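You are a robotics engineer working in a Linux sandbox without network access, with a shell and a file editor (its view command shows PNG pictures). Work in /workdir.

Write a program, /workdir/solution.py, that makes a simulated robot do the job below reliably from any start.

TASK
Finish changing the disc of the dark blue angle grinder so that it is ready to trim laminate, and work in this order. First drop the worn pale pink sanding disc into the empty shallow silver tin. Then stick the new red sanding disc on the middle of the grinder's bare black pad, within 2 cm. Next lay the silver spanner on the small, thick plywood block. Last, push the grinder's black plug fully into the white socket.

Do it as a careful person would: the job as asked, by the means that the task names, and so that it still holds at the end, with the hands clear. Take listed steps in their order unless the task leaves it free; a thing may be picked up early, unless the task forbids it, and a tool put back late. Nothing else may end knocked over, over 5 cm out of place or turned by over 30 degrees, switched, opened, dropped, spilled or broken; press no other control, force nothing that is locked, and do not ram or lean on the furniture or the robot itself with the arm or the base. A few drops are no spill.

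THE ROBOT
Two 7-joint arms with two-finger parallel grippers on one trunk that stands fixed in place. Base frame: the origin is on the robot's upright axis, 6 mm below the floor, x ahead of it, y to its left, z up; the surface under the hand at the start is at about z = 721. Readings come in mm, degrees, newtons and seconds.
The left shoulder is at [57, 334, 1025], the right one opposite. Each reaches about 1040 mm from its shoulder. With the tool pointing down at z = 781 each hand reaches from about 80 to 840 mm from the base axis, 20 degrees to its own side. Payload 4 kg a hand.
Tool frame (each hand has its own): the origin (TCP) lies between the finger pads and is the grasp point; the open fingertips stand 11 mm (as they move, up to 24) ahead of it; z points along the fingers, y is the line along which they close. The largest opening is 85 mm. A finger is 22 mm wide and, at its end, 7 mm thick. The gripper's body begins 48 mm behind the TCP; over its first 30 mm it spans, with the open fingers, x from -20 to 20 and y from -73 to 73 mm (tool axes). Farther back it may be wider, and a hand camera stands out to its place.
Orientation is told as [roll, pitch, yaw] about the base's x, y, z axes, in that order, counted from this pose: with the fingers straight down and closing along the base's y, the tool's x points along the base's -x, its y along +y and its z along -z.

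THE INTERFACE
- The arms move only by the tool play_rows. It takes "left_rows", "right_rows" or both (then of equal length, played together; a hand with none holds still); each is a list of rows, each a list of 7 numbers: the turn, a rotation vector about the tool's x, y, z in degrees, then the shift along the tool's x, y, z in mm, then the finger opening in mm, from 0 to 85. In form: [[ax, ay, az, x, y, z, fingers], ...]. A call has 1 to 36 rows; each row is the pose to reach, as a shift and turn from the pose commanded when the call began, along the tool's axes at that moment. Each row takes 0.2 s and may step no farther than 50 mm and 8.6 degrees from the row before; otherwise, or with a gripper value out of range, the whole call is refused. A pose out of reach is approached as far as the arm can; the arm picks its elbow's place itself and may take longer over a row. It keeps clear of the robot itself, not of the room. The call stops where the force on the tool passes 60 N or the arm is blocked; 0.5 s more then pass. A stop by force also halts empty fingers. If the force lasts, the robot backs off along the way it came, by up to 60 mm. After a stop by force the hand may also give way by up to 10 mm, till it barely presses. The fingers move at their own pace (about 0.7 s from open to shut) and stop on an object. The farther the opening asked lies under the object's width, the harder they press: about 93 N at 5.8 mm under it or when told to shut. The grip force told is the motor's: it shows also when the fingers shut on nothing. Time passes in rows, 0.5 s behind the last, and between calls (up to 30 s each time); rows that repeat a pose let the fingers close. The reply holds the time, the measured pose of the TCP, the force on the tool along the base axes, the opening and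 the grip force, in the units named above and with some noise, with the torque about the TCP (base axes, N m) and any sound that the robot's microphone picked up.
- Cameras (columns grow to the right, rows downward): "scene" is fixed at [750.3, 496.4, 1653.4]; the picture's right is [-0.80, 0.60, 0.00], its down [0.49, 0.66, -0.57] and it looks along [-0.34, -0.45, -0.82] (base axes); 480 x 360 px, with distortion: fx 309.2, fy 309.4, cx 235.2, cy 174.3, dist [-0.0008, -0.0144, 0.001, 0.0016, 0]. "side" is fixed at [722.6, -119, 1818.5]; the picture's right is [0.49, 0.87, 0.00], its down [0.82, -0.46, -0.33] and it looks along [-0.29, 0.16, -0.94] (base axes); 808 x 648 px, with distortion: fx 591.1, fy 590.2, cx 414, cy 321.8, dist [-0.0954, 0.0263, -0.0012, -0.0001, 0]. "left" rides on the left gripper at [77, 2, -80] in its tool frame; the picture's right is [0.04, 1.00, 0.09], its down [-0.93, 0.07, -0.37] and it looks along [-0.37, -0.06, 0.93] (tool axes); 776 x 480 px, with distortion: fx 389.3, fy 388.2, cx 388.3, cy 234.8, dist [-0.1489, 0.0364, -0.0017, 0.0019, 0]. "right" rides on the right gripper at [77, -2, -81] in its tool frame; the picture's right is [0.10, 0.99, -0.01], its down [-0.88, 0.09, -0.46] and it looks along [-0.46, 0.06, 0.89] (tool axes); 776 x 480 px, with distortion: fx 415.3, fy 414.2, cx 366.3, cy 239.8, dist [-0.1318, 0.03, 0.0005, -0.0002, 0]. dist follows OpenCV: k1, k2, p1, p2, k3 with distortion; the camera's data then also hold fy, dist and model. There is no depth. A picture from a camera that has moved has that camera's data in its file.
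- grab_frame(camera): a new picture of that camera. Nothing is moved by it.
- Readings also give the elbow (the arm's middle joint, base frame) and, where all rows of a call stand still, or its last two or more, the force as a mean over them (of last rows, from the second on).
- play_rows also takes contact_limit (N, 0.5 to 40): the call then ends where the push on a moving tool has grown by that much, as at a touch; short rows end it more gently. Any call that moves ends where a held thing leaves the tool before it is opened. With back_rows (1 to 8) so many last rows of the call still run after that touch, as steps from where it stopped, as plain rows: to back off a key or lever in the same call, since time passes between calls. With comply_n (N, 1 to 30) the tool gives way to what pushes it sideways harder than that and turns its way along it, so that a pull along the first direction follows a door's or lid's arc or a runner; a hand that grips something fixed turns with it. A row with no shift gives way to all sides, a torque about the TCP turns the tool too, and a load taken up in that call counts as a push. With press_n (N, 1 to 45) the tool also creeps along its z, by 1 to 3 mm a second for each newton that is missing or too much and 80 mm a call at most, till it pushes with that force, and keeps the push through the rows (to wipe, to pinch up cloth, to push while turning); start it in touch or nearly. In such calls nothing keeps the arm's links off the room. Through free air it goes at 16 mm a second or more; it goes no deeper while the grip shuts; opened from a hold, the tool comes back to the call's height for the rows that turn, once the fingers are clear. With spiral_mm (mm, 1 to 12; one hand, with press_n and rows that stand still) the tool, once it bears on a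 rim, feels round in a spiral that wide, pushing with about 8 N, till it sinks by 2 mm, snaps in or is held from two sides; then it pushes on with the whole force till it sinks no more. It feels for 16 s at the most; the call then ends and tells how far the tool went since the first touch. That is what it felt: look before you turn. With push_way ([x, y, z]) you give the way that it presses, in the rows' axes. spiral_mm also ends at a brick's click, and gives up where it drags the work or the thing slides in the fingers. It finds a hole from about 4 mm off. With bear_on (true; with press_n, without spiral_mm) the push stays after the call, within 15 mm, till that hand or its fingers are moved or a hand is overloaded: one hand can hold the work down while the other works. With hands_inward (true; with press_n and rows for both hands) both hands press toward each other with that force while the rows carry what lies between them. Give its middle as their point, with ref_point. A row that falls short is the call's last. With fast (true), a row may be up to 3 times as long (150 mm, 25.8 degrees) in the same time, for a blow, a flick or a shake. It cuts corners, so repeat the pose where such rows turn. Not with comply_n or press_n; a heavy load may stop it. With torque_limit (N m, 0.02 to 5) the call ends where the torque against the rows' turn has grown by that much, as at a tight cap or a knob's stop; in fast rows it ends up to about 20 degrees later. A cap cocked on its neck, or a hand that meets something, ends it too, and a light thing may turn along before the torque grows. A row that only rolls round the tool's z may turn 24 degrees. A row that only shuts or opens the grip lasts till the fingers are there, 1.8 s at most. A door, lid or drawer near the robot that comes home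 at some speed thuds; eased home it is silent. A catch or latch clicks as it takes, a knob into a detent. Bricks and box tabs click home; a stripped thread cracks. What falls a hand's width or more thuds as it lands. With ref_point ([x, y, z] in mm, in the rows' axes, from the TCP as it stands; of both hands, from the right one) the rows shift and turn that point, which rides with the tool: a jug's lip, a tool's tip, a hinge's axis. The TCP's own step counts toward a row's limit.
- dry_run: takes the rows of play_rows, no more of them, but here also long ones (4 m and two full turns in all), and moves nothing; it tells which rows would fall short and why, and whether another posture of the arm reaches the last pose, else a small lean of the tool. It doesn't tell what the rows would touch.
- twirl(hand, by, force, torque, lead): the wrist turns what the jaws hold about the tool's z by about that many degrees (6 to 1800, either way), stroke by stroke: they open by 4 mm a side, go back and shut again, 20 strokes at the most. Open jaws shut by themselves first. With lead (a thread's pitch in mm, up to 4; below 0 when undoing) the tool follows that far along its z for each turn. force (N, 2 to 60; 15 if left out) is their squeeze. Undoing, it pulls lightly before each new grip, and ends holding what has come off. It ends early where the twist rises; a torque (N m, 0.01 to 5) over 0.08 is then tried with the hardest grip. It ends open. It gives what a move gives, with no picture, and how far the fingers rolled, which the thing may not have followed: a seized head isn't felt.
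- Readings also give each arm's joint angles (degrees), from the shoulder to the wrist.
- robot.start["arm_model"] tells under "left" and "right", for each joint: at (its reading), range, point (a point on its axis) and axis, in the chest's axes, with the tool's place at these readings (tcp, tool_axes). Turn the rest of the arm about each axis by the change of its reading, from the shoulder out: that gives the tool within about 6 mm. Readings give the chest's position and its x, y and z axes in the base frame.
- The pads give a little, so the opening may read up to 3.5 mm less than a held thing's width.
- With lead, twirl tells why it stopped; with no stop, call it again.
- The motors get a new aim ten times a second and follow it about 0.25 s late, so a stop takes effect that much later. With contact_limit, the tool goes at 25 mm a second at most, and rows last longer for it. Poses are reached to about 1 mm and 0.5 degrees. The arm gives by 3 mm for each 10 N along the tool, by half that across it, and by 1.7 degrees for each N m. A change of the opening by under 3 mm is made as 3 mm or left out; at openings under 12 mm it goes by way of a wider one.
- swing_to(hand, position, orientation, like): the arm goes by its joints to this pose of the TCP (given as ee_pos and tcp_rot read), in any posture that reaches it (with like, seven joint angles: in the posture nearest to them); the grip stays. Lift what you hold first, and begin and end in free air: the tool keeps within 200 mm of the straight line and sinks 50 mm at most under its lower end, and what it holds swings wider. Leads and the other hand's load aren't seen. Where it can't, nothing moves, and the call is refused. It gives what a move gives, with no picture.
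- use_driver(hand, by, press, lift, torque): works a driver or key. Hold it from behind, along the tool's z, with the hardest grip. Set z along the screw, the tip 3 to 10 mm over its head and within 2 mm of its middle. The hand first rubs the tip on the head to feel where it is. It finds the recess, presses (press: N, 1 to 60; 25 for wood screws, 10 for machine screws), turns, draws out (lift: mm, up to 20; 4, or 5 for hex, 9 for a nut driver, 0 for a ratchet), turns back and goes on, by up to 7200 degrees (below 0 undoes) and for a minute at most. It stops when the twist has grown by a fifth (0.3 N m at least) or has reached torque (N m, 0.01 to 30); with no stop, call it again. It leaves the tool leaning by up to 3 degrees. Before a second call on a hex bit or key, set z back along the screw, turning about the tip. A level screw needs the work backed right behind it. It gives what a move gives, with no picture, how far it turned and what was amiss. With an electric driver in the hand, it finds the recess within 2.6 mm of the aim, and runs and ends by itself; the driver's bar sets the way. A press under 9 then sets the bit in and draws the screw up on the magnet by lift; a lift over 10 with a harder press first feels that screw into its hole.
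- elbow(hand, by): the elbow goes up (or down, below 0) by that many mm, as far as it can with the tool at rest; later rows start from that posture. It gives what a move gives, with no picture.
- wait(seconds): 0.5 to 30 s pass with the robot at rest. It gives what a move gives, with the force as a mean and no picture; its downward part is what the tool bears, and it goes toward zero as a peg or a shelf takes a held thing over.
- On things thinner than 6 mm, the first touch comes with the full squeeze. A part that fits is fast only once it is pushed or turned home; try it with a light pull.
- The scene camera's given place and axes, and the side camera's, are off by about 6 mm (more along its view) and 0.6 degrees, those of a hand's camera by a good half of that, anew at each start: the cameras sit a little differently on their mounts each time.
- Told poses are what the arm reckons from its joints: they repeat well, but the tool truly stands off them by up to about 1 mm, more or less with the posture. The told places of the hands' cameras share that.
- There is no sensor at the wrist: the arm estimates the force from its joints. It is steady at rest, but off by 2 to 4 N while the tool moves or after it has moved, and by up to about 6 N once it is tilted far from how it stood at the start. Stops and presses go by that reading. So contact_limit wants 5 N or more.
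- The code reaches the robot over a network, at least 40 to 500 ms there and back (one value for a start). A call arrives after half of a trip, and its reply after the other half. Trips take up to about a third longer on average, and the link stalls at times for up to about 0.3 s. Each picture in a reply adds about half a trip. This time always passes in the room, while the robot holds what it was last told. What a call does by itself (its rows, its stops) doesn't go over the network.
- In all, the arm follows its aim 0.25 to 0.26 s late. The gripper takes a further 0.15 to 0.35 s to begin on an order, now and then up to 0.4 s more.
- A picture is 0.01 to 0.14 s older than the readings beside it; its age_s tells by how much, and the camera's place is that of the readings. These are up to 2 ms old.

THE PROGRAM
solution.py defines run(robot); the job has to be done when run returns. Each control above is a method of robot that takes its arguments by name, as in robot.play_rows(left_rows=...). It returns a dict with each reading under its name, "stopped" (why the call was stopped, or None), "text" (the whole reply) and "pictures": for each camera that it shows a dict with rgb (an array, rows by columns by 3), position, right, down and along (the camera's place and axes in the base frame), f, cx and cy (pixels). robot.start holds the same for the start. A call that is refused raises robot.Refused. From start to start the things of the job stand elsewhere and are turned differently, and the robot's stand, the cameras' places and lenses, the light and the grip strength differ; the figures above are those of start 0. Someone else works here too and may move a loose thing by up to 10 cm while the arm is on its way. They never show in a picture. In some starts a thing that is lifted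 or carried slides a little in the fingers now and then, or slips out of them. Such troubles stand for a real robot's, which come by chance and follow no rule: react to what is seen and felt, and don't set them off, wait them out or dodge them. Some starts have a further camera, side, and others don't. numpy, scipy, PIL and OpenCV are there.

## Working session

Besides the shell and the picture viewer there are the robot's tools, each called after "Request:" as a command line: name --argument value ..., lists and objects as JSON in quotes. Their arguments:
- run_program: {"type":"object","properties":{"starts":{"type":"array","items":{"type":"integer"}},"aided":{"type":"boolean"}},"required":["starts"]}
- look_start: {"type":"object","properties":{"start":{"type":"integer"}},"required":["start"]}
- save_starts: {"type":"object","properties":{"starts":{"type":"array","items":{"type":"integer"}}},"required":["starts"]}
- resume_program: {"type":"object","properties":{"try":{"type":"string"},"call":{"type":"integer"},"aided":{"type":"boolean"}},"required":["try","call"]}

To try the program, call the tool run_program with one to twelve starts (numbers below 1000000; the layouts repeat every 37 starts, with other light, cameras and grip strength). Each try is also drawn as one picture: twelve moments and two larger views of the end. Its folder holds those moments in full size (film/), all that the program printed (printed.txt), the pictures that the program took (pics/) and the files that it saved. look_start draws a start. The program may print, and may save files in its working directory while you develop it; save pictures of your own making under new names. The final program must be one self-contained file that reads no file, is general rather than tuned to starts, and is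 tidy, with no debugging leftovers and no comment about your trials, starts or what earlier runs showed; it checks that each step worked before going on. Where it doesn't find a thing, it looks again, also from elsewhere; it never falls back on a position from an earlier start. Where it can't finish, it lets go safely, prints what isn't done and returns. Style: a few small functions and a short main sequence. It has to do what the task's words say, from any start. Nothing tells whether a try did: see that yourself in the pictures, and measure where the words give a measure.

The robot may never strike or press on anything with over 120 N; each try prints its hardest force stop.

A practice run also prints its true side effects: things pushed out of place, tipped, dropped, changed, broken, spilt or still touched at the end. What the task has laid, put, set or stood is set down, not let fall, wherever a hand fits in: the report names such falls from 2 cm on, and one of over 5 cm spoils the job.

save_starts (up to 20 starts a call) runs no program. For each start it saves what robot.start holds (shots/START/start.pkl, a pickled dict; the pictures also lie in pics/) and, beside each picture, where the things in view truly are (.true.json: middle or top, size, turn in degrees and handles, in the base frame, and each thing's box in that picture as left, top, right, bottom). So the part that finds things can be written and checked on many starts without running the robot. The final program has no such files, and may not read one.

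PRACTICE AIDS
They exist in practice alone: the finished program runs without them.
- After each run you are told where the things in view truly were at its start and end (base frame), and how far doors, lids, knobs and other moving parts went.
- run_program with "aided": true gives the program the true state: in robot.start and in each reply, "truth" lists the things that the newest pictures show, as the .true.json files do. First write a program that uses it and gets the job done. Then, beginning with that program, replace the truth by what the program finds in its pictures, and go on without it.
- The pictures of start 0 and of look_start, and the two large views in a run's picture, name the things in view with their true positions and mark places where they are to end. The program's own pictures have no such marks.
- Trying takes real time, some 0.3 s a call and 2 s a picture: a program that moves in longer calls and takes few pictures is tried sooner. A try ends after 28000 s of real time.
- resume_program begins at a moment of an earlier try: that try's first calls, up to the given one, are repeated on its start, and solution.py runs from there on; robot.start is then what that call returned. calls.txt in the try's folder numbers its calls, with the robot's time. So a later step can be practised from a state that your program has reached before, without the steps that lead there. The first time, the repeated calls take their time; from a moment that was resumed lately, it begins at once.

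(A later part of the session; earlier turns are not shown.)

```bash
cd /workdir && wc -l src/*.py && cat src/a_arm.py
```

```text
  269 src/a_arm.py
  101 src/b_view.py
  173 src/c_find.py
   96 src/d_plug.py
  167 src/e_shop.py
  397 src/f_steps.py
 1203 total
import contextlib
import copy
import itertools
from collections import namedtuple
from dataclasses import dataclass

import cv2
import numpy as np
from scipy import ndimage, optimize, signal
from scipy.spatial.transform import Rotation

UP = np.array([0.0, 0.0, 1.0])
FINGERS_DOWN = np.diag([-1.0, 1.0, -1.0])
WIDE = 85.0     # largest opening of the fingers, mm
TIP = 24.0      # nearly shut fingertips stand this far ahead of the TCP
ELBOW_OUT = [-30, 28, -75, 85, 28, 90, 135]
BLOCKED = 1e4   # the cost of a route that cannot be taken
TRANSIT = 4     # so many legs of a route lead to above its goal


class Trouble(Exception):
    """A step did not work."""


class NoWay(Trouble):
    """An arm cannot get where it should."""


class Unseen(Trouble):
    """The pictures do not show a thing."""


# ---------------------------------------------------------------- geometry
# A pose is [x, y, z, lean_x, lean_y, yaw]: the tool points down, is turned by
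# yaw about the vertical and then leaned by a level rotation vector (degrees).

def unit(v):
    return v / np.linalg.norm(v, axis=-1, keepdims=True)


def heading(angle):
    angle = np.radians(angle)
    return np.stack([np.cos(angle), np.sin(angle), 0 * angle], -1)


def bearing(v):
    return np.degrees(np.arctan2(v[1], v[0]))


def wrap(angle, period=360):
    return (angle + period / 2) % period - period / 2


def turn(vector):
    return Rotation.from_rotvec(vector, degrees=True).as_matrix()


def turn_of(matrix):
    return Rotation.from_matrix(matrix).as_rotvec(degrees=True)


def axes_of(pose):
    return turn(pose[..., 3:] * [1, 1, 0]) @ turn(pose[..., 3:] * UP) @ FINGERS_DOWN


def pose_at(place, yaw=0.0, lean=0.0, toward=0.0):
    """The pose whose fingers lean out of the vertical toward a bearing."""
    return np.r_[place, lean * heading(toward - 90)[:2], yaw]


def pose_from(place, axes, near_yaw):
    pose = pose_at(place, 0, np.degrees(np.arccos(np.clip(-axes[2, 2], -1, 1))), bearing(axes[:, 2]))
    yaw = bearing(turn(pose[3:]).T @ axes[:, 1]) - 90
    return np.r_[pose[:5], near_yaw + wrap(yaw - near_yaw)]


def shifted(pose, by):
    return np.r_[pose[:3] + by, pose[3:]]


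def at_height(pose, z):
    return np.r_[pose[:2], z, pose[3:]]


def by_point(pose, point=TIP * UP):
    """The pose that has a point of the tool, such as its fingertips, where this one has the TCP."""
    return shifted(pose, -axes_of(pose) @ point)


def gaps(points, posts):
    """Distances from points to posts, which are upright cylinders [x, y, foot, top, radius]."""
    points, (x, y, foot, top, radius) = np.float32(points), np.float32(posts).T
    aside = np.sqrt((points[..., :1] - x) ** 2 + (points[..., 1:2] - y) ** 2) - radius
    above = np.maximum(points[..., 2:] - top, foot - points[..., 2:])
    return np.sqrt(aside.clip(0) ** 2 + above.clip(0) ** 2) + np.maximum(aside, above).clip(None, 0)


# -------------------------------------------------------------------- arms

class Arm:
    """One arm: its readings, its moves and a model that foresees them."""

    def __init__(self, robot, hand):
        self.robot, self.hand = robot, hand
        self.side = 1 if hand == "left" else -1
        model = robot.start["arm_model"][hand]
        chest, origin = np.array(robot.start["chest axes"]), np.array(robot.start["chest position"])
        self.zero, self.limits = np.array(model["at"]), np.array(model["range"]).T
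        self.pivots, self.hinges = model["point"] @ chest + origin, unit(model["axis"] @ chest)
        self.zero_tcp, self.zero_axes = model["tcp"] @ chest + origin, turn(turn_of((model["tool_axes"] @ chest).T))
        self.pose, self.opening = np.zeros(6), WIDE
        self.haven = None   # the last pose in free air
        self.load = None    # the thing held, in the tool's frame
        self.camera_error = np.zeros(6)
        self.read(robot.start)

    def read(self, reply):
        axes = Rotation.from_euler("xyz", reply[self.hand + "_tcp_rot"], degrees=True).as_matrix() @ FINGERS_DOWN
        self.pose = pose_from(reply[self.hand + "_ee_pos"], axes, self.pose[5])
        self.joints = np.array(reply[self.hand + "_joint angles"])
        self.width = reply[self.hand + "_width"]
        return reply

    def play(self, poses, **options):
        poses, axes = np.array(poses), axes_of(self.pose)
        rows = np.c_[turn_of(axes.T @ axes_of(poses)), (poses[:, :3] - self.pose[:3]) @ axes,
                     np.full(len(poses), self.opening)]
        reply = self.robot.play_rows(**{self.hand + "_rows": rows.tolist()}, **options)
        self.pose = (self.pose + poses[-1]) / 2
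        return self.read(reply)

    def steps(self, poses, step):
        rows = [self.pose]
        for pose in poses:
            way = pose - rows[-1]
            count = max(np.linalg.norm(way[:3]) / step, (np.linalg.norm(way[3:5]) + abs(way[5])) / 8)
            rows += list(np.linspace(rows[-1], pose, int(count) + 2)[1:])
        return rows[1:]

    def go(self, *poses, step=35):
        """Move through the poses in free air."""
        rows = self.steps(poses, step)
        for first in range(0, len(rows), 36):
            stop = self.play(rows[first:first + 36])["stopped"]
            if stop:
                raise Trouble(stop)

    def grip(self, opening):
        self.opening = opening
        self.play([self.pose] * 3)

    def touch(self, pose, force=6):
        """Creep toward a pose till the tool meets something; tell whether it did."""
        step = max(2, np.linalg.norm((pose - self.pose)[:3]) / 35)
        return bool(self.play(self.steps([pose], step), contact_limit=force)["stopped"])

    def press(self, force, rows, slide=0, **options):
        """Bear down with a force, at rest or sliding."""
        down = (-UP @ axes_of(self.pose)).tolist()
        return self.play(np.linspace(self.pose, shifted(self.pose, slide), rows), press_n=force, push_way=down, **options)

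    def forward(self, joints):
        """Tool places and axes, and the joints' points and axes, for rows of joint angles."""
        axes, shift, points, hinges = np.tile(np.eye(3), (len(joints), 1, 1)), 0, [], []
        for angle, pivot, hinge in zip((joints - self.zero).T, self.pivots, self.hinges):
            points.append(axes @ pivot + shift)
            hinges.append(axes @ hinge)
            axes = axes @ turn(angle[:, None] * hinge)
            shift = points[-1] - axes @ pivot
        return axes @ self.zero_tcp + shift, axes @ self.zero_axes, np.stack(points, 1), np.stack(hinges, 1)

    def follow(self, joints, poses):
        """The least change of the joints that reaches the nearby poses, and what is left over."""
        goal = axes_of(poses)
        for _ in range(3):
            place, axes, points, hinges = self.forward(joints)
            miss = np.c_[(poses[:, :3] - place) / 300, np.radians(turn_of(goal @ axes.mT))]
            rates = np.concatenate([np.cross(hinges, place[:, None] - points) / 300, hinges], 2)
            change = rates @ np.linalg.solve(rates.mT @ rates + 1e-3 * np.eye(6), miss[..., None])
            joints = np.clip(joints + np.degrees(change[..., 0]).clip(-20, 20), *self.limits)
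        return joints, points, 300 * np.linalg.norm(miss, axis=1)

    def balls(self, poses, points, loaded=False):
        """Hand, camera, forearm and load as balls: their centres at each pose, and their radii."""
        jaw = self.width / 2
        half = np.array([[6, jaw + 3, 18, 6], [-6, jaw + 3, 18, 6], [0, jaw + 6, -5, 12], [0, jaw + 16, -30, 16],
                         [0, 45 + jaw / 4, -62 - jaw / 4, 20], [0, 8, -95, 40], [-40, 8, -97, 22], [55, 25, -150, 30]])
        balls = np.r_[half, half * [1, -1, 1, 1], [[0, 0, -145, 46], [0, 0, -200, 48], [0, 0, -255, 48], [77, 0, -90, 28]]]
        if loaded and self.load:
            balls = np.r_[balls, np.insert(self.load.outline()[0][::4], 3, 6, axis=1)]
        forearm = np.linspace(points[:, 5], points[:, 3], 4, axis=1)
        return (np.concatenate([poses[:, None, :3] + balls[:, :3] @ axes_of(poses).mT, forearm], 1),
                np.r_[balls[:, 3], [55] * 4])

    def posts(self):
        centres, radii = self.balls(self.pose[None], self.forward(self.joints[None])[2])
        return np.c_[centres[0, :, :2], centres[0, :, 2] - radii, centres[0, :, 2] + radii, radii].tolist()

    def rate(self, routes, posts, skip=0):
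        """What it costs to follow each route, but for its first legs: more near posts and the joints' limits,
        BLOCKED beyond them. An upper arm that comes upright costs too, since the shoulder may flip there."""
        joints, last = np.tile(self.joints, (len(routes), 1)), self.pose
        gap = play = slant = np.inf
        for leg, goal in enumerate(routes.swapaxes(0, 1)):
            count = int(np.abs((goal - last) / [35, 35, 35, 10, 10, 15]).max()) + 2
            for poses in np.linspace(last, goal, count):
                joints, points, miss = self.follow(joints, poses)
                if leg < skip:
                    continue
                centres, radii = self.balls(poses, points, leg <= TRANSIT)
                at_start = (20 - np.abs(poses - self.pose).max(1) / 3).clip(0) * (leg < TRANSIT)
                gap = np.minimum(gap, (gaps(centres, posts) - radii[:, None]).min(1) + at_start[:, None] - 10 * (leg < TRANSIT))
                room = np.c_[joints - self.limits[0], self.limits[1] - joints, joints[:, 3] - 8]
                play, slant = np.minimum(play, room.min(1) - miss + at_start), np.minimum(slant, np.abs(joints[:, 1]))
            last = goal
        cost = ((20 - gap).clip(0) ** 2).sum(1) / 6 + 3 * (12 - play).clip(0) + 5 * (10 - slant).clip(0)
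        self.debug = gap, play  # log
        return cost + BLOCKED * ((gap.min(1) < -3) | (play < (-5 if skip else 0.5)))

    def transits(self, goal, heights, sidesteps=(0,), lanes=(580, 500, 440, 380), turns=([0, 0], [0, 1], [1, 1])):
        """Ways to get above a goal: straight, or along a lane across the bench, turning before, on or after it."""
        for z in heights:
            start, end = (at_height(pose, max(pose[2], z)) for pose in (self.pose, goal))
            yield [start, start, end, end]
            for x, aside, lean, yaws in itertools.product(lanes, sidesteps, (1, 0), turns):
                lane = np.array([start, end]) * [0, 1, 1, lean, lean, 1] + [x, aside, 0, 0, 0, 0]
                lane[:, 5] = lane[yaws, 5]
                yield [start, *lane, end]

    def best_route(self, poses, posts, heights):
        for sidesteps in ([0], [-100, 100]):
            routes = np.array([[*transit, *poses] for transit in self.transits(poses[0], heights, sidesteps)])
            lengths = np.linalg.norm(np.diff(np.insert(routes, 0, self.pose, axis=1), axis=1), axis=2).sum(1)
            costs = self.rate(routes, posts) + (lengths - lengths.min()) / 40
            if costs.min() < BLOCKED:
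                break
        self.note = "gap %.0f (%d) play %.0f" % (self.debug[0][costs.argmin()].min(), self.debug[0][costs.argmin()].argmin(), self.debug[1][costs.argmin()])  # log
        return routes[costs.argmin()], costs.min()

    def choose(self, options, posts, bench):
        """Of options (cost, poses) the cheapest that can be done: the way to it, and its poses."""
        options = list(options)
        if not options:
            raise NoWay("there is no hold for the fingers")
        costs, goals = map(np.array, zip(*options))
        drafts = np.array([[*transit, *poses] for poses in goals
                           for transit in self.transits(poses[0], [0], lanes=[540], turns=[[0, 1]])])
        hopes = costs + self.rate(drafts, posts, TRANSIT).reshape(len(goals), -1).min(1)
        best, least = None, 1500
        while hopes.min() < least:
            index = hopes.argmin()
            route, cost = self.best_route(goals[index], posts, (bench + 100, bench + 180, bench + 270, 1130))
            if costs[index] + cost < least:
                best, least = route, costs[index] + cost
                note = self.note  # log
            hopes += 20 + 40 * (np.abs(goals[:, 0, 5] - goals[index, 0, 5]) < 15)
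            hopes[index] = BLOCKED
        if best is None:
            raise NoWay(f"the {self.hand} arm has no free way there")
        log("choose", self.hand, best[TRANSIT].round(), "cost %.0f" % least, note)
        return np.split(best, [TRANSIT])

    def unwind(self, pose):
        """Swing to a pose in the posture with the elbow up and out."""
        angles = Rotation.from_matrix(axes_of(pose) @ FINGERS_DOWN).as_euler("xyz", degrees=True)
        reply = self.robot.swing_to(hand=self.hand, position=pose[:3].tolist(), orientation=angles.tolist(),
                                    like=ELBOW_OUT)
        self.pose = pose
        self.read(reply)
```

```bash
cd /workdir && cat src/b_view.py src/c_find.py
```

```text
# ---------------------------------------------------------------- pictures

class View:
    """A picture from a hand's camera. Its colours are kept as logarithms
    against the white of the bench: lightness, redness and yellowness."""

    def __init__(self, arm, picture):
        self.arm = arm
        self.lens = np.array([[picture["f"], 0, picture["cx"]], [0, picture.get("fy", picture["f"]), picture["cy"]], UP])
        self.distortion = np.array(picture.get("dist", np.zeros(5)), float)
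        self.told = np.array(picture["position"]), np.c_[picture["right"], picture["down"], picture["along"]]
        self.correct(arm.camera_error)
        self.grey = cv2.cvtColor(picture["rgb"], cv2.COLOR_RGB2GRAY)
        self.free = np.pad(np.ones_like(self.grey, np.float32)[3:-3, 3:-3], 3)
        self.hide_gripper(arm)
        logs = np.log(cv2.GaussianBlur(picture["rgb"].astype(np.float32), (0, 0), 0.7) + 15)
        unclipped = (self.free > 0) & (picture["rgb"].max(2) < 250)
        white = np.median(logs[unclipped & (self.grey >= np.percentile(self.grey[unclipped], 75))], 0)
        logs = np.minimum(logs - white, np.log(np.float32(270)) - white.max())
        self.colour = logs @ np.float32([[1 / 3, 1, 0], [1 / 3, -1, 1], [1 / 3, 0, -1]])

    def correct(self, error):
        place, axes = self.told
        self.place, self.axes = place + axes @ error[:3], axes @ turn(error[3:])

    def hide_gripper(self, arm):
        jaw = arm.width / 2
        tip = np.interp(arm.width, [40, 65, WIDE], [TIP, 20, 11]) + 5
        for side in (1, -1):
            outline = [(jaw - 4, tip), (jaw + 14, tip), (78, -45), (78, -62), (0, -62), (jaw - 4, -30)]
            corners = np.array([[x, side * y, z] for y, z in outline for x in (-17, 17)])
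            self.hide(arm.pose[:3] + corners @ axes_of(arm.pose).T)

    def hide(self, corners):
        cv2.fillConvexPoly(self.free, cv2.convexHull(self.project(corners).astype(np.int32)), 0)

    def without(self, posts):
        """The view with what lies behind these upright cylinders left out."""
        view = copy.copy(self)
        view.free = self.free.copy()
        for x, y, foot, top, radius in posts:
            rim = radius * heading(np.arange(0, 360, 20)) + [x, y, 0]
            view.hide(np.r_[rim + foot * UP, rim + top * UP])
        return view

    def project(self, points):
        seen = (points - self.place) @ self.axes
        x, y = np.moveaxis(seen[..., :2] / seen[..., 2:].clip(1), -1, 0).clip(-3, 3)
        k1, k2, p1, p2, k3 = self.distortion
        r = x * x + y * y
        gain = 1 + r * (k1 + r * (k2 + r * k3)) + 2 * p1 * y + 2 * p2 * x
        return np.stack([x * gain + p2 * r, y * gain + p1 * r], -1) * self.lens.diagonal()[:2] + self.lens[:2, 2]

    def rays(self, pixels):
        flat = cv2.undistortPointsIter(np.reshape(pixels, (-1, 1, 2)).astype(float), self.lens, self.distortion,
                                       None, None, (cv2.TERM_CRITERIA_COUNT, 20, 0))[:, 0]
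        return unit(np.c_[flat, np.ones(len(flat))] @ self.axes.T)

    def sample(self, points):
        """Colours at a grid of points in the room, and whether the picture shows them."""
        pixels = self.project(points).astype(np.float32)
        return (cv2.remap(self.colour, pixels, None, cv2.INTER_LINEAR, borderMode=cv2.BORDER_REPLICATE),
                cv2.remap(self.free, pixels, None, cv2.INTER_NEAREST))


def crossing(view_a, pixels_a, view_b, pixels_b):
    """Where pairs of sight lines come nearest, and by how much they miss each other."""
    a, b, base = view_a.rays(pixels_a), view_b.rays(pixels_b), view_b.place - view_a.place
    normal = np.cross(a, b)
    depth = (np.cross(base, b) * normal).sum(1) / (normal * normal).sum(1)
    return view_a.place + a * depth[:, None], unit(normal) @ base


def calibrate(views, arms):
    """Correct the cameras' mounts by the marks that the views share; give the height of the bench."""
    sift, pairs = cv2.SIFT_create(1500, contrastThreshold=0.008), []
    marks = [(view, *sift.detectAndCompute(view.grey, view.free.astype(np.uint8))) for view in views]
    for (a, keys_a, looks_a), (b, keys_b, looks_b) in itertools.combinations(marks, 2):
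        pixels = np.array([(keys_a[m.queryIdx].pt, keys_b[m.trainIdx].pt)
                           for m, rival in cv2.BFMatcher().knnMatch(looks_a, looks_b, k=2)
                           if m.distance < 0.75 * rival.distance])
        if len(pixels):
            points, miss = crossing(a, pixels[:, 0], b, pixels[:, 1])
            sound = (np.abs(miss) < 15) & (np.abs(points - [600, 0, 800]) < [350, 700, 250]).all(1)
            if sound.sum() >= 10:
                pairs.append((a, pixels[sound, 0], b, pixels[sound, 1]))

    def misses(errors):
        for arm, error in zip(arms, errors.reshape(-1, 6)):
            arm.camera_error = error * [3, 3, 6, 0.3, 0.3, 0.3]
        for view in views:
            view.correct(view.arm.camera_error)
        return np.concatenate([crossing(*pair)[1] for pair in pairs] + [np.repeat(errors / 10, 100)])

    misses(optimize.least_squares(misses, np.zeros(6 * len(arms)), loss="cauchy", f_scale=0.7, max_nfev=25).x)
    points = np.concatenate([crossing(*pair)[0] for pair in pairs])
    _, cell, crowd = np.unique(points[:, :2] // 50, axis=0, return_inverse=True, return_counts=True)
    area, levels = np.histogram(points[:, 2], np.arange(550, 1050, 0.5), weights=1 / (crowd[cell] + 3))
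    return levels[ndimage.gaussian_filter1d(area, 3).argmax()]


# ---------------------------------------------------------- finding things

def ring(radius, x=0.0, count=48):
    """An outline: rows of a point and the direction of the edge there."""
    angles = np.arange(count) * 360 / count
    return np.c_[radius * heading(angles) + [x, 0, 0], heading(angles + 90)]


def sides(length, width, count=12, taper=0.0):
    """The two long sides of an oblong."""
    return np.array([[x * length, side * (width + x * taper) / 2, 0, -side, 0, 0]
                     for side in (1, -1) for x in np.linspace(-0.45, 0.45, count)])


def oblong(length, width):
    return np.r_[sides(length, width), sides(width, length)[:, [1, 0, 2, 4, 3, 5]] * [1, 1, 1, 1, -1, 1]]


@dataclass(eq=False)
class Kind:
    """How a thing's top looks."""
    name: str
    height: float           # over the bench, as a rule
    outline: np.ndarray
    period: int             # the outline repeats after this turn
    inset: float            # the colour holds this far inside the outline
    colour: tuple
    spread: tuple
    least: float = 0.3      # share of the outline that has to be seen
    beyond: object = None   # edges that must not be there
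    parts: int = 1          # so many equal parts of the outline must each be there
    solid: object = None    # gives the outline of a thing that is not flat


WORN = Kind("worn disc", 118, ring(49), 0, 15, (-0.35, 0.22, 0.09), (0.5, 0.12, 0.12), 0.38)
NEW = Kind("new disc", 72, ring(49), 0, 15, (-0.65, 0.55, 0.08), (0.5, 0.2, 0.2), 0.45)
PAD = Kind("grinder pad", 100, ring(48), 0, 15, (-1.1, 0, 0.02), (0.55, 0.1, 0.1))
TIN = Kind("shallow tin", 51, ring(60), 0, 15, (-0.45, 0, 0.02), (0.5, 0.1, 0.1), 0.22)
TUB = Kind("screw tub", 76, ring(35), 0, 10, (-0.9, 0.45, 0.62), (0.6, 0.25, 0.3), 0)
BLOCK = Kind("plywood block", 18, oblong(136, 97), 180, 15, (-0.1, 0.11, 0.16), (0.45, 0.08, 0.09))
SPANNER_ENDS = np.r_[ring(9.9, -72, 15)[2:-1], ring(5.8, -72, 10), ring(13.4, 68, 16)[np.r_[-6:-1, 2:7]]]
SPANNER = Kind("spanner", 4, np.r_[SPANNER_ENDS, sides(111, 12.9, 16, taper=4.3)], 360, 0,
               (-0.15, 0.05, 0.08), (0.7, 0.16, 0.2), 0.4, beyond=np.r_[sides(230, 12.5, 2), sides(260, 12.5, 2)], parts=2)
SOCKET = Kind("socket", 43, np.r_[oblong(83, 83), ring(2.9, -9.6, 12), ring(2.9, 9.6, 12)],
              180, 12, (0.05, 0, 0), (0.6, 0.12, 0.12))
BOTTLE = Kind("glue bottle", 8, ring(38), 0, 22, (-0.6, 0.42, 0.12), (0.5, 0.25, 0.2), 0)
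GRINDER = Kind("grinder", 40, oblong(170, 58), 180, 22, (-1, -0.07, -0.1), (0.6, 0.12, 0.12), 0)


class Thing(namedtuple("Thing", "kind place axes scale support", defaults=[0])):
    """A thing as found; support is the share of its outline that the best views show."""

    @property
    def radius(self):
        return self.scale * np.linalg.norm(self.kind.outline[:, :2], axis=1).max()

    def outline(self, eye=np.full(3, 999)):
        """Points of its outline as seen from the eye, and the directions of the edge there."""
        rows = self.kind.solid((eye - self.place) @ self.axes / self.scale) if self.kind.solid else self.kind.outline
        return self.place + self.scale * rows[:, :3] @ self.axes.T, rows[:, 3:] @ self.axes.T

    def post(self, foot=0):
        return [*self.place[:2], foot, self.place[2], self.radius]

    def into_tool(self, pose):
        return self._replace(place=(self.place - pose[:3]) @ axes_of(pose), axes=axes_of(pose).T @ self.axes)

    def from_tool(self, pose):
        return self._replace(place=pose[:3] + axes_of(pose) @ self.place, axes=axes_of(pose) @ self.axes)


def apart(a, b):
    """The level distance between two things."""
    return np.linalg.norm((a.place - b.place)[:2])


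def likeness(colours, kind):
    return np.exp(-0.5 * (((colours - np.float32(kind.colour)) / np.float32(kind.spread)) ** 2).sum(-1) ** 2)


def level_grid(centre, reach, z, pitch=2.0):
    x, y = np.mgrid[-reach[0]:reach[0]:pitch, -reach[1]:reach[1]:pitch]
    return np.dstack([x + centre[0], y + centre[1], np.full_like(x, z)])


def overlay(views, grid, kind):
    """Lay the views on a level grid: the edges that they agree on (as doubled angles), and the kind's colour."""
    edges, colour, seen = 0, 0, 0
    for view in views:
        colours, free = view.sample(grid)
        slope = cv2.Sobel(colours, -1, 0, 1) + 1j * cv2.Sobel(colours, -1, 1, 0)
        edge = slope ** 2 @ np.float32([1, 2, 2])
        edges += free * edge / (np.abs(edge) + 0.08)
        colour += free * likeness(colours, kind)
        seen += free
    return edges / (seen + 0.5), cv2.erode(colour / (seen + 0.1), np.ones((7, 7)))


def search(kind, views, grids, scales, count=3):
    """The few places, with turn and size, where the views best show the kind's outline round its colour."""
    rows, columns = grids[0].shape[:2]
    best, guesses, which = np.zeros((rows, columns), np.float32), [], np.zeros((rows, columns), int)

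    def under(padded, points):
        return (padded[i:i + rows, j:j + columns] for i, j, _ in np.rint(70 + points / 2).astype(int))

    def agreement(outline):
        ways = (outline[:, 3:] @ axes.T @ [1, -1j, 0]).tolist()
        return ((layer * -way ** 2).real for layer, way in zip(under(edges, scale * outline[:, :3] @ axes.T), ways))

    inside = kind.outline[::2, :3] + kind.inset * np.cross(UP, kind.outline[::2, 3:])
    for grid in grids:
        edges, colour = (np.pad(layer, 70) for layer in overlay(views, grid, kind))
        colour = np.log(colour + 0.03)
        for scale, yaw in itertools.product(scales, np.arange(0, kind.period or 1, 5)):
            axes = turn(UP * yaw)
            score = np.exp(sum(under(colour, scale * inside @ axes.T)) / len(inside))
            for part in np.split(kind.outline, kind.parts):
                score *= (sum(agreement(part)) / len(part)).clip(0.01) ** (1 / kind.parts)
            if kind.beyond is not None:
                score *= 1 - (sum(agreement(kind.beyond)) / len(kind.beyond)).clip(0)
            which[score > best], best = len(guesses), np.maximum(best, score)
            guesses.append((grid, axes, scale))
    for _ in range(count):
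        i, j = np.unravel_index(best.argmax(), best.shape)
        grid, axes, scale = guesses[which[i, j]]
        yield Thing(kind, grid[i, j], axes, scale, best[i, j])
        best[max(i - 25, 0):i + 25, max(j - 25, 0):j + 25] = 0


def trace_edges(thing, view, reach):
    """Points of the thing's outline, their outward ways, how far along these an edge lies, and its strength."""
    points, along = thing.outline(view.place)
    outward = unit(np.cross(along, view.place - points))
    pixel = np.linalg.norm(view.place - thing.place) / view.lens[0, 0]
    reach = max(reach, 2 * pixel)
    offsets = np.arange(-int(4 * reach / pixel) - 4, int(4 * reach / pixel) + 5) * pixel / 4
    across = points[:, None] + outward[:, None] * offsets[:, None]
    strips = [view.sample(across + along[:, None] * shift) for shift in ([0] if thing.kind.solid else range(-2, 3))]
    colours, free = (np.mean(layers, 0) for layers in zip(*strips))
    rise, offsets = colours[:, 8:] - colours[:, :-8], offsets[4:-4]
    if thing.kind.solid:
        strength = rise[..., 0].clip(0) * (colours[:, :-8, 0] < -0.6)
    else:
        strength = np.sqrt(rise ** 2 @ [1, 2, 2])
    strength *= free.min(1, keepdims=True) * (strength == ndimage.maximum_filter1d(strength, 3, mode="constant", cval=9))
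    peak = (strength * np.exp(-(offsets / reach) ** 2)).argmax(1)
    strength = strength[np.arange(len(peak)), peak] ** 2
    return points, outward / pixel, offsets[peak] / pixel, strength / (strength + 0.005)


def fit(thing, views, slack, reaches=(6, 4, 3, 2, 1)):
    """Move a thing till its outline lies on the views' edges. slack: how far its place (mm),
    its turn (degrees) and its scale may be off."""
    slack = np.r_[slack[:3], np.radians(slack[3:6]), slack[6]]
    moved = np.zeros(7)
    for reach in reaches:
        points, outward, offset, strength = map(np.array, zip(*[trace_edges(thing, view, reach) for view in views]))
        lever = points - thing.place
        rates = np.dstack([outward, np.cross(lever, outward), (lever * outward).sum(2)]) * slack
        step = np.zeros(7)
        for tolerance in (reach, reach / 2, 0.7):
            weight = strength / (1 + ((offset - rates @ step) / max(tolerance, 0.7)) ** 2)
            step = np.linalg.solve(np.einsum("vn,vni,vnj", weight, rates, rates) + 10 * np.eye(7),
                                   np.einsum("vn,vni", weight * offset, rates) - 10 * moved)
        moved += step
        shares = np.sort((strength * (np.abs(offset - rates @ step) < 1.2)).mean(1))
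        step = step * slack
        thing = Thing(thing.kind, thing.place + step[:3], turn(np.degrees(step[3:6])) @ thing.axes,
                      thing.scale * (1 + step[6]), shares[-3:].mean())
    return thing
```

```bash
cd /workdir && cat src/d_plug.py src/e_shop.py
```

```text
def plug_silhouette(eye):
    """The outline of the plug's rounded body and of its cord sleeve, seen from a point in its own
    axes: x along the row of pins, y away from the cord, z away from the pins."""
    core, rounding = np.array([11.7, 13.6, 5.8]), 4.9
    ways = np.r_[np.eye(3), -np.eye(3)]
    outward, across = unit(np.cross(ways, eye)), 1 - np.abs(ways)
    rims = np.array(list(itertools.product((-1, 1), repeat=3)))[:, None] * core * across + rounding * outward
    spread = (rims * outward).sum(2) / ((eye - rims) * unit(eye * across)).sum(2).clip(1)
    rims = rims[spread.argmax(0), range(6)]
    edge = np.repeat(range(6), [7, 7, 4] * 2)
    along = np.concatenate([np.linspace(-1, 1, count) for count in [7, 7, 4] * 2])[:, None]
    side = np.repeat([1, 4], 5)
    sleeve = 4.8 * outward[side] + [[0, -y, 2] for y in (23, 25, 27, 29, 31) * 2]
    return np.c_[np.r_[rims[edge] + along * ways[edge] * core, sleeve], ways[np.r_[edge, side]]]


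PLUG = Kind("plug", 28, ring(22), 0, 12, (-1.3, 0, 0), (0.55, 0.12, 0.12), 0.66, solid=plug_silhouette)


def best_fits(guesses, views, slack, reaches):
    return sorted((fit(guess, views, slack, reaches) for guess in guesses), key=lambda thing: -thing.support)


def pins_seen(plug, views):
    """How clearly the views show two thin rods where the plug would have its pins."""
    pins = plug.place + plug.scale * np.array([[x, 0, -z] for x in (-9.4, 9.4) for z in range(16, 28, 2)]) @ plug.axes.T
    contrasts = []
    for view in views:
        across = unit(np.cross(plug.axes[:, 2], view.place - plug.place))
        colours, free = view.sample(pins[:, None] + np.linspace(-4, 4, 9)[:, None] * across)
        light = colours[..., 0]
        rod = np.maximum(light.max(1) - light[:, [0, -1]].max(1), light[:, [0, -1]].min(1) - light.min(1))
        contrasts.append(np.median(rod * free.min(1)))
    return np.mean(contrasts)


def fit_plug(place, views, scale):
    """The plug's whole pose, whichever way it lies."""
    views = [view for view in views if view.sample(place[None, None])[1].all()] or views
    slack = [15, 15, 15, 30, 30, 30, 0.01]
    tilts = [[0, 0, 0], [40, 0, 0], [-40, 0, 0], [0, 40, 0], [0, -40, 0], [85, 0, 0], [0, 85, 0]]
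    plugs = best_fits((Thing(PLUG, place, turn(UP * yaw) @ turn(tilt), scale)
                       for yaw in range(0, 360, 30) for tilt in tilts), views, slack, (10, 7, 4, 2))
    plugs = best_fits((plug._replace(axes=plug.axes @ swap) for plug in plugs[:3]
                       for swap in Rotation.create_group("O").as_matrix()), views, slack, (5, 3, 2, 1))
    plugs = best_fits((plugs[0]._replace(axes=plugs[0].axes * [flip, 1, flip]) for flip in (1, -1)),
                      views, slack[:6] + [0.04], (3, 2, 1))
    log("flips", [(round(p.axes[2, 2], 2), round(p.support, 2), round(pins_seen(p, views), 3)) for p in plugs])
    return max(plugs, key=lambda plug: plug.support + 3 * pins_seen(plug, views) + 0.1 * plug.axes[2, 2])


def align_holes(socket, views):
    """The square socket turned so that both its holes are dark: a cord across it can pass for one."""
    def lightness(axes):
        holes = socket.place + socket.scale * np.outer([-9.6, 9.6], axes[:, 0])
        colours, free = map(np.array, zip(*[view.sample(holes[None]) for view in views]))
        return ((colours[..., 0] * free).sum(0) / (free.sum(0) + 0.1)).max()

    axes = min(socket.axes, socket.axes @ turn(90 * UP), key=lightness)
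    log("holes", lightness(socket.axes).round(2), lightness(socket.axes @ turn(90 * UP)).round(2))
    return fit(socket._replace(axes=axes), views, [5, 5, 5, 0, 0, 3, 0.02], (3, 2, 1))


def find(kind, views, centre, reach, heights, scale=None):
    """The best match for a kind in a part of the bench, at one of these heights."""
    scales = np.multiply(scale, [0.95, 1, 1.05] if kind in (PLUG, SPANNER) else [1]) if scale else [0.92, 0.96, 1, 1.05, 1.1]
    matches = []
    for rough in search(kind, views, [level_grid(centre, reach, z) for z in heights], scales):
        if rough.support > max([0.03] + [score for score, _ in matches]):
            thing = (fit_plug(rough.place, views, scale) if kind is PLUG else
                     fit(rough, views, [20, 20, min(10, kind.height / 3), 0, 0, 10, 0.03 if scale else 0.1]))
            if kind is SOCKET:
                thing = align_holes(thing, views)
            log("find", kind.name, len(views), thing.place.round(1), "%.2f %.2f scale %.2f" % (rough.support, thing.support, thing.scale))
            if thing.support > kind.least:
                matches.append((rough.support * thing.support, thing))
    if not matches:
        raise Unseen(f"the {kind.name} is not to be seen")
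    return max(matches, key=lambda match: match[0])[1]


def find_stand(disc, views):
    """The tin that a disc lies on: a narrow one hidden under the new disc, a wider one under the worn."""
    if disc.kind is NEW:
        return disc._replace(scale=0.73 * disc.scale)
    views = [view.without([np.add(disc.post(disc.place[2]), [0, 0, 0, 0, 1])]) for view in views]
    guesses = (disc._replace(place=disc.place + 20 * way, scale=1.09 * disc.scale) for way in heading(np.arange(0, 360, 20)))
    return best_fits(guesses, views, [20, 20, 1, 0, 0, 0, 0.01], (5, 3, 2, 1))[0]


def has_stayed(thing, views):
    seen = fit(thing, views, [10, 10, 0, 0, 0, 3, 0.01])
    log("stayed", thing.kind.name, (seen.place - thing.place)[:2].round(1), round(seen.support, 2))
    return seen.support > thing.kind.least and apart(seen, thing) < 10


# ----------------------------------------------------------- the workplace

class Shop:
    """The robot at its bench, and what it knows of the things there."""

    # x, y, yaw and forward lean of the left hand; the leaning views tell how deep the camera sits on its mount
    OVERVIEW = [(440, 380, 10, 0), (440, 200, 0, 0), (370, 60, 0, 0), (470, 60, 80, 0), (560, 120, 110, 22),
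                (670, 230, 180, 35), (620, 350, 250, 25), (480, 440, 275, 0), (400, 500, 30, 0)]
    AREA = (570, -30), (310, 620)

    def __init__(self, robot):
        self.robot, self.things, self.stands = robot, {}, {}
        self.left, self.right = self.arms = Arm(robot, "left"), Arm(robot, "right")
        self.bench = self.scale = self.views = None

    def other(self, arm):
        return self.right if arm is self.left else self.left

    def look(self, arm):
        return View(arm, self.robot.grab_frame(camera=arm.hand)["pictures"][arm.hand])

    def overview(self, z=1140):
        """Views from high above each free arm's half of the bench; the arms begin and end parked."""
        views = []
        for arm, (x, y, yaw, lean) in itertools.product(self.arms, self.OVERVIEW):
            if not arm.load:
                arm.go(pose_at([x, arm.side * y, z + lean], arm.side * yaw, lean))
                views.append(self.look(arm))
        return views

    def survey(self):
        """Find the bench and all on it; for what is not seen at first, look again from higher up."""
        for arm in self.arms:
            arm.go(at_height(arm.pose, max(arm.pose[2], 1100)))
            arm.unwind(pose_at([430, arm.side * 280, 1120]))
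            arm.go(pose_at([450, arm.side * 450, 1140], arm.side * 30))
        views = self.overview()
        try:
            self.take_stock(views)
        except Unseen:
            self.take_stock(views + self.overview(1200))

    def take_stock(self, views):
        self.bench = calibrate(views, self.arms)
        for kind in (PAD, GRINDER, WORN, NEW, TIN, TUB, BOTTLE, BLOCK, SOCKET, SPANNER, PLUG):
            area = (self.things[PAD].place, (220, 220)) if kind is GRINDER else self.AREA
            heights = self.bench + kind.height + 7.0 * np.arange(-(kind.height // 60), kind.height // 60 + 1)
            self.locate(kind, views, *area, heights, self.scale if kind in (PLUG, SPANNER, GRINDER) else None)
            self.scale = self.things[PAD].scale

    def locate(self, kind, views, centre, reach, heights, scale):
        if kind.height < 30:
            tall = [self.posts_of(other)[0] for other in self.things if other is not kind and (other.height > 50 or other is BOTTLE)]
            views = [view.without(tall + [stand.post(self.bench) for stand in self.stands.values()]) for view in views]
        thing = self.things[kind] = find(kind, views, centre, reach, heights, scale)
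        if kind in (WORN, NEW) and abs(thing.place[2] - self.bench - kind.height) < 15:
            if not any(gaps(thing.place, [under.post()]) < 8 for under in (self.things[PAD], *self.stands.values())):
                self.stands[kind] = find_stand(thing, views)
                log("stand", self.stands[kind].place.round())
        return thing

    def posts_of(self, kind):
        """The room that a thing takes up."""
        thing, pad, foot, size = self.things[kind], self.things[PAD], self.bench, self.scale
        if kind is BOTTLE:
            return [[*thing.place[:2], foot, foot + 280 * size, 46 * size],
                    [*thing.place[:2], foot + 240 * size, foot + 285 * size, 72 * size]]
        if kind is GRINDER:
            way = size * unit((thing.place - pad.place)[:2])
            return [[*pad.place[:2] + way * along, foot, foot + 70 * size, 36 * size] for along in (70, 125, 180, 235)]
        if kind is PAD:
            carcass = [*pad.place[:2] + np.multiply(size, [-10, 290]), foot, foot + 160 * size, 195 * size]
            return [pad.post(foot), carcass]
        if kind in (BLOCK, SOCKET):
            length, width, _ = thing.scale * kind.outline[:, :3].max(0) - 20
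            spots = [thing.place + thing.axes @ [x * length, y * width, 0] for x in (-1, 0, 1) for y in (-1, 1)]
            return [[x, y, foot, top, 23] for x, y, top in spots]
        if kind in (SPANNER, PLUG):
            return []
        return [thing.post(thing.place[2] if kind in (WORN, NEW) else foot)]

    def obstacles(self, arm, *but):
        """Posts for the bench, the robot's beam, trunk and shoulders, the other arm and the things."""
        posts = [[0, 0, 0, self.bench, 2000], [-1870, 0, 0, 741, 2000], [0, 0, 0, 2000, 50],
                 [57, 334, 0, 1090, 55], [57, -334, 0, 1090, 55]]
        posts += [stand.post(self.bench) for stand in self.stands.values()]
        for kind in self.things:
            if kind not in (*but, arm.load and arm.load.kind):
                posts += self.posts_of(kind)
        return posts + self.other(arm).posts()

    def travel(self, arm, options, *but):
        """Go to the first pose of the best option; give its poses."""
        transit, poses = arm.choose(options, self.obstacles(arm, *but), self.bench)
        arm.haven = None
        arm.go(*transit, poses[0])
        arm.haven = poses[0]
        return poses

    def park(self, arm):
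        """Take an arm out of the way, and back to its usual posture."""
        place = [420, arm.side * 480, 1140]
        pose = pose_at(place, arm.side * 70)
        if np.abs(arm.pose - pose).max() > 50:
            self.travel(arm, [(abs(yaw - 70), [pose_at(place, arm.side * yaw)]) for yaw in range(-50, 311, 60)])
            if not arm.load and (np.abs(arm.joints - ELBOW_OUT)[1:] > [40, 40, 90, 90, 90, 180]).any():
                with contextlib.suppress(self.robot.Refused):
                    arm.unwind(pose)

    def look_at(self, arm, target, way, slant=32, distance=290):
        """A view of the target along about this bearing and slant, with nothing in between."""
        def options():
            for yaw, more, far in itertools.product(arm.side * np.arange(-60, 301, 20), (0, -15, 15), (0, 80, 200)):
                sight = heading(yaw) * np.sin(np.radians(slant + more)) - UP * np.cos(np.radians(slant + more))
                hidden = (gaps(target - np.linspace(70, distance + far, 12)[:, None] * sight, posts).min(1) < 20).sum()
                pose = pose_at(target - (distance + far) * sight, yaw, slant + more - (15 if arm.load else 27), yaw)
                cost = abs(wrap(yaw - way)) / 2 + abs(yaw - arm.pose[5]) / 40 + abs(more) + far / 5 + 25 * hidden
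                cost += 30 * (abs(yaw - arm.pose[5]) < 25)
                yield cost, [by_point(pose, [77, 0, -80])]

        if not arm.load and arm.opening < WIDE:
            arm.grip(WIDE)
        posts = self.obstacles(arm)
        self.travel(arm, options())
        return self.look(arm)

    def look_round(self, arm, target, turns):
        ways = bearing(target - arm.pivots[1]) + arm.side * np.array(turns)
        return [self.look_at(arm, target, way) for way in sorted(ways, reverse=bool(arm.pose[5] > ways.mean()))]

    def inspect(self, arm, kind):
        """Look at a thing from several sides. If it is not about where it was, try the best matches on the whole bench."""
        levels = {WORN: range(2, 140, 9), NEW: range(2, 140, 9), SPANNER: (4, 21), PLUG: (18, 30, 42, 58)}
        heights = self.bench + self.scale * np.array(levels.get(kind, [kind.height]))
        scale, overview = self.scale if kind is SPANNER else self.things[kind].scale, []
        for _ in range(4):
            known = self.things[kind]
            self.views = self.look_round(arm, known.place, (0, 90, 180, 270) if kind is PLUG else (0, 70, 140))
            try:
                if apart(self.locate(kind, self.views, known.place, (130, 130), heights, scale), known) < 50:
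                    return self.things[kind]
            except Unseen:
                overview = [view.without([[*known.place[:2], self.bench, known.place[2], 40]]) for view in overview]
                if not overview:
                    self.park(arm)
                    overview = self.overview()
                self.locate(kind, overview, *self.AREA, heights, scale)
        raise Unseen(f"the {kind.name} is not to be found")

    def recheck(self, arm, kind):
        """A thing as it is now, if the latest close views show that it has been moved."""
        return self.things[kind] if has_stayed(self.things[kind], self.views) else self.inspect(arm, kind)

    def approach(self, arm, kind, plan, opening=0):
        """Go to where plan(thing) begins, till a look from there shows that the thing has stayed in its place."""
        moved = np.inf
        for _ in range(4):
            thing = self.things[kind]
            if not arm.load:
                arm.grip(opening)
            poses = self.travel(arm, plan(thing), None if arm.load else kind)
            if has_stayed(thing, [self.look(arm)]) or moved < 5:
                return poses
            moved = apart(self.inspect(arm, kind), thing)
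        raise Trouble(f"the {kind.name} does not stay in its place")
```

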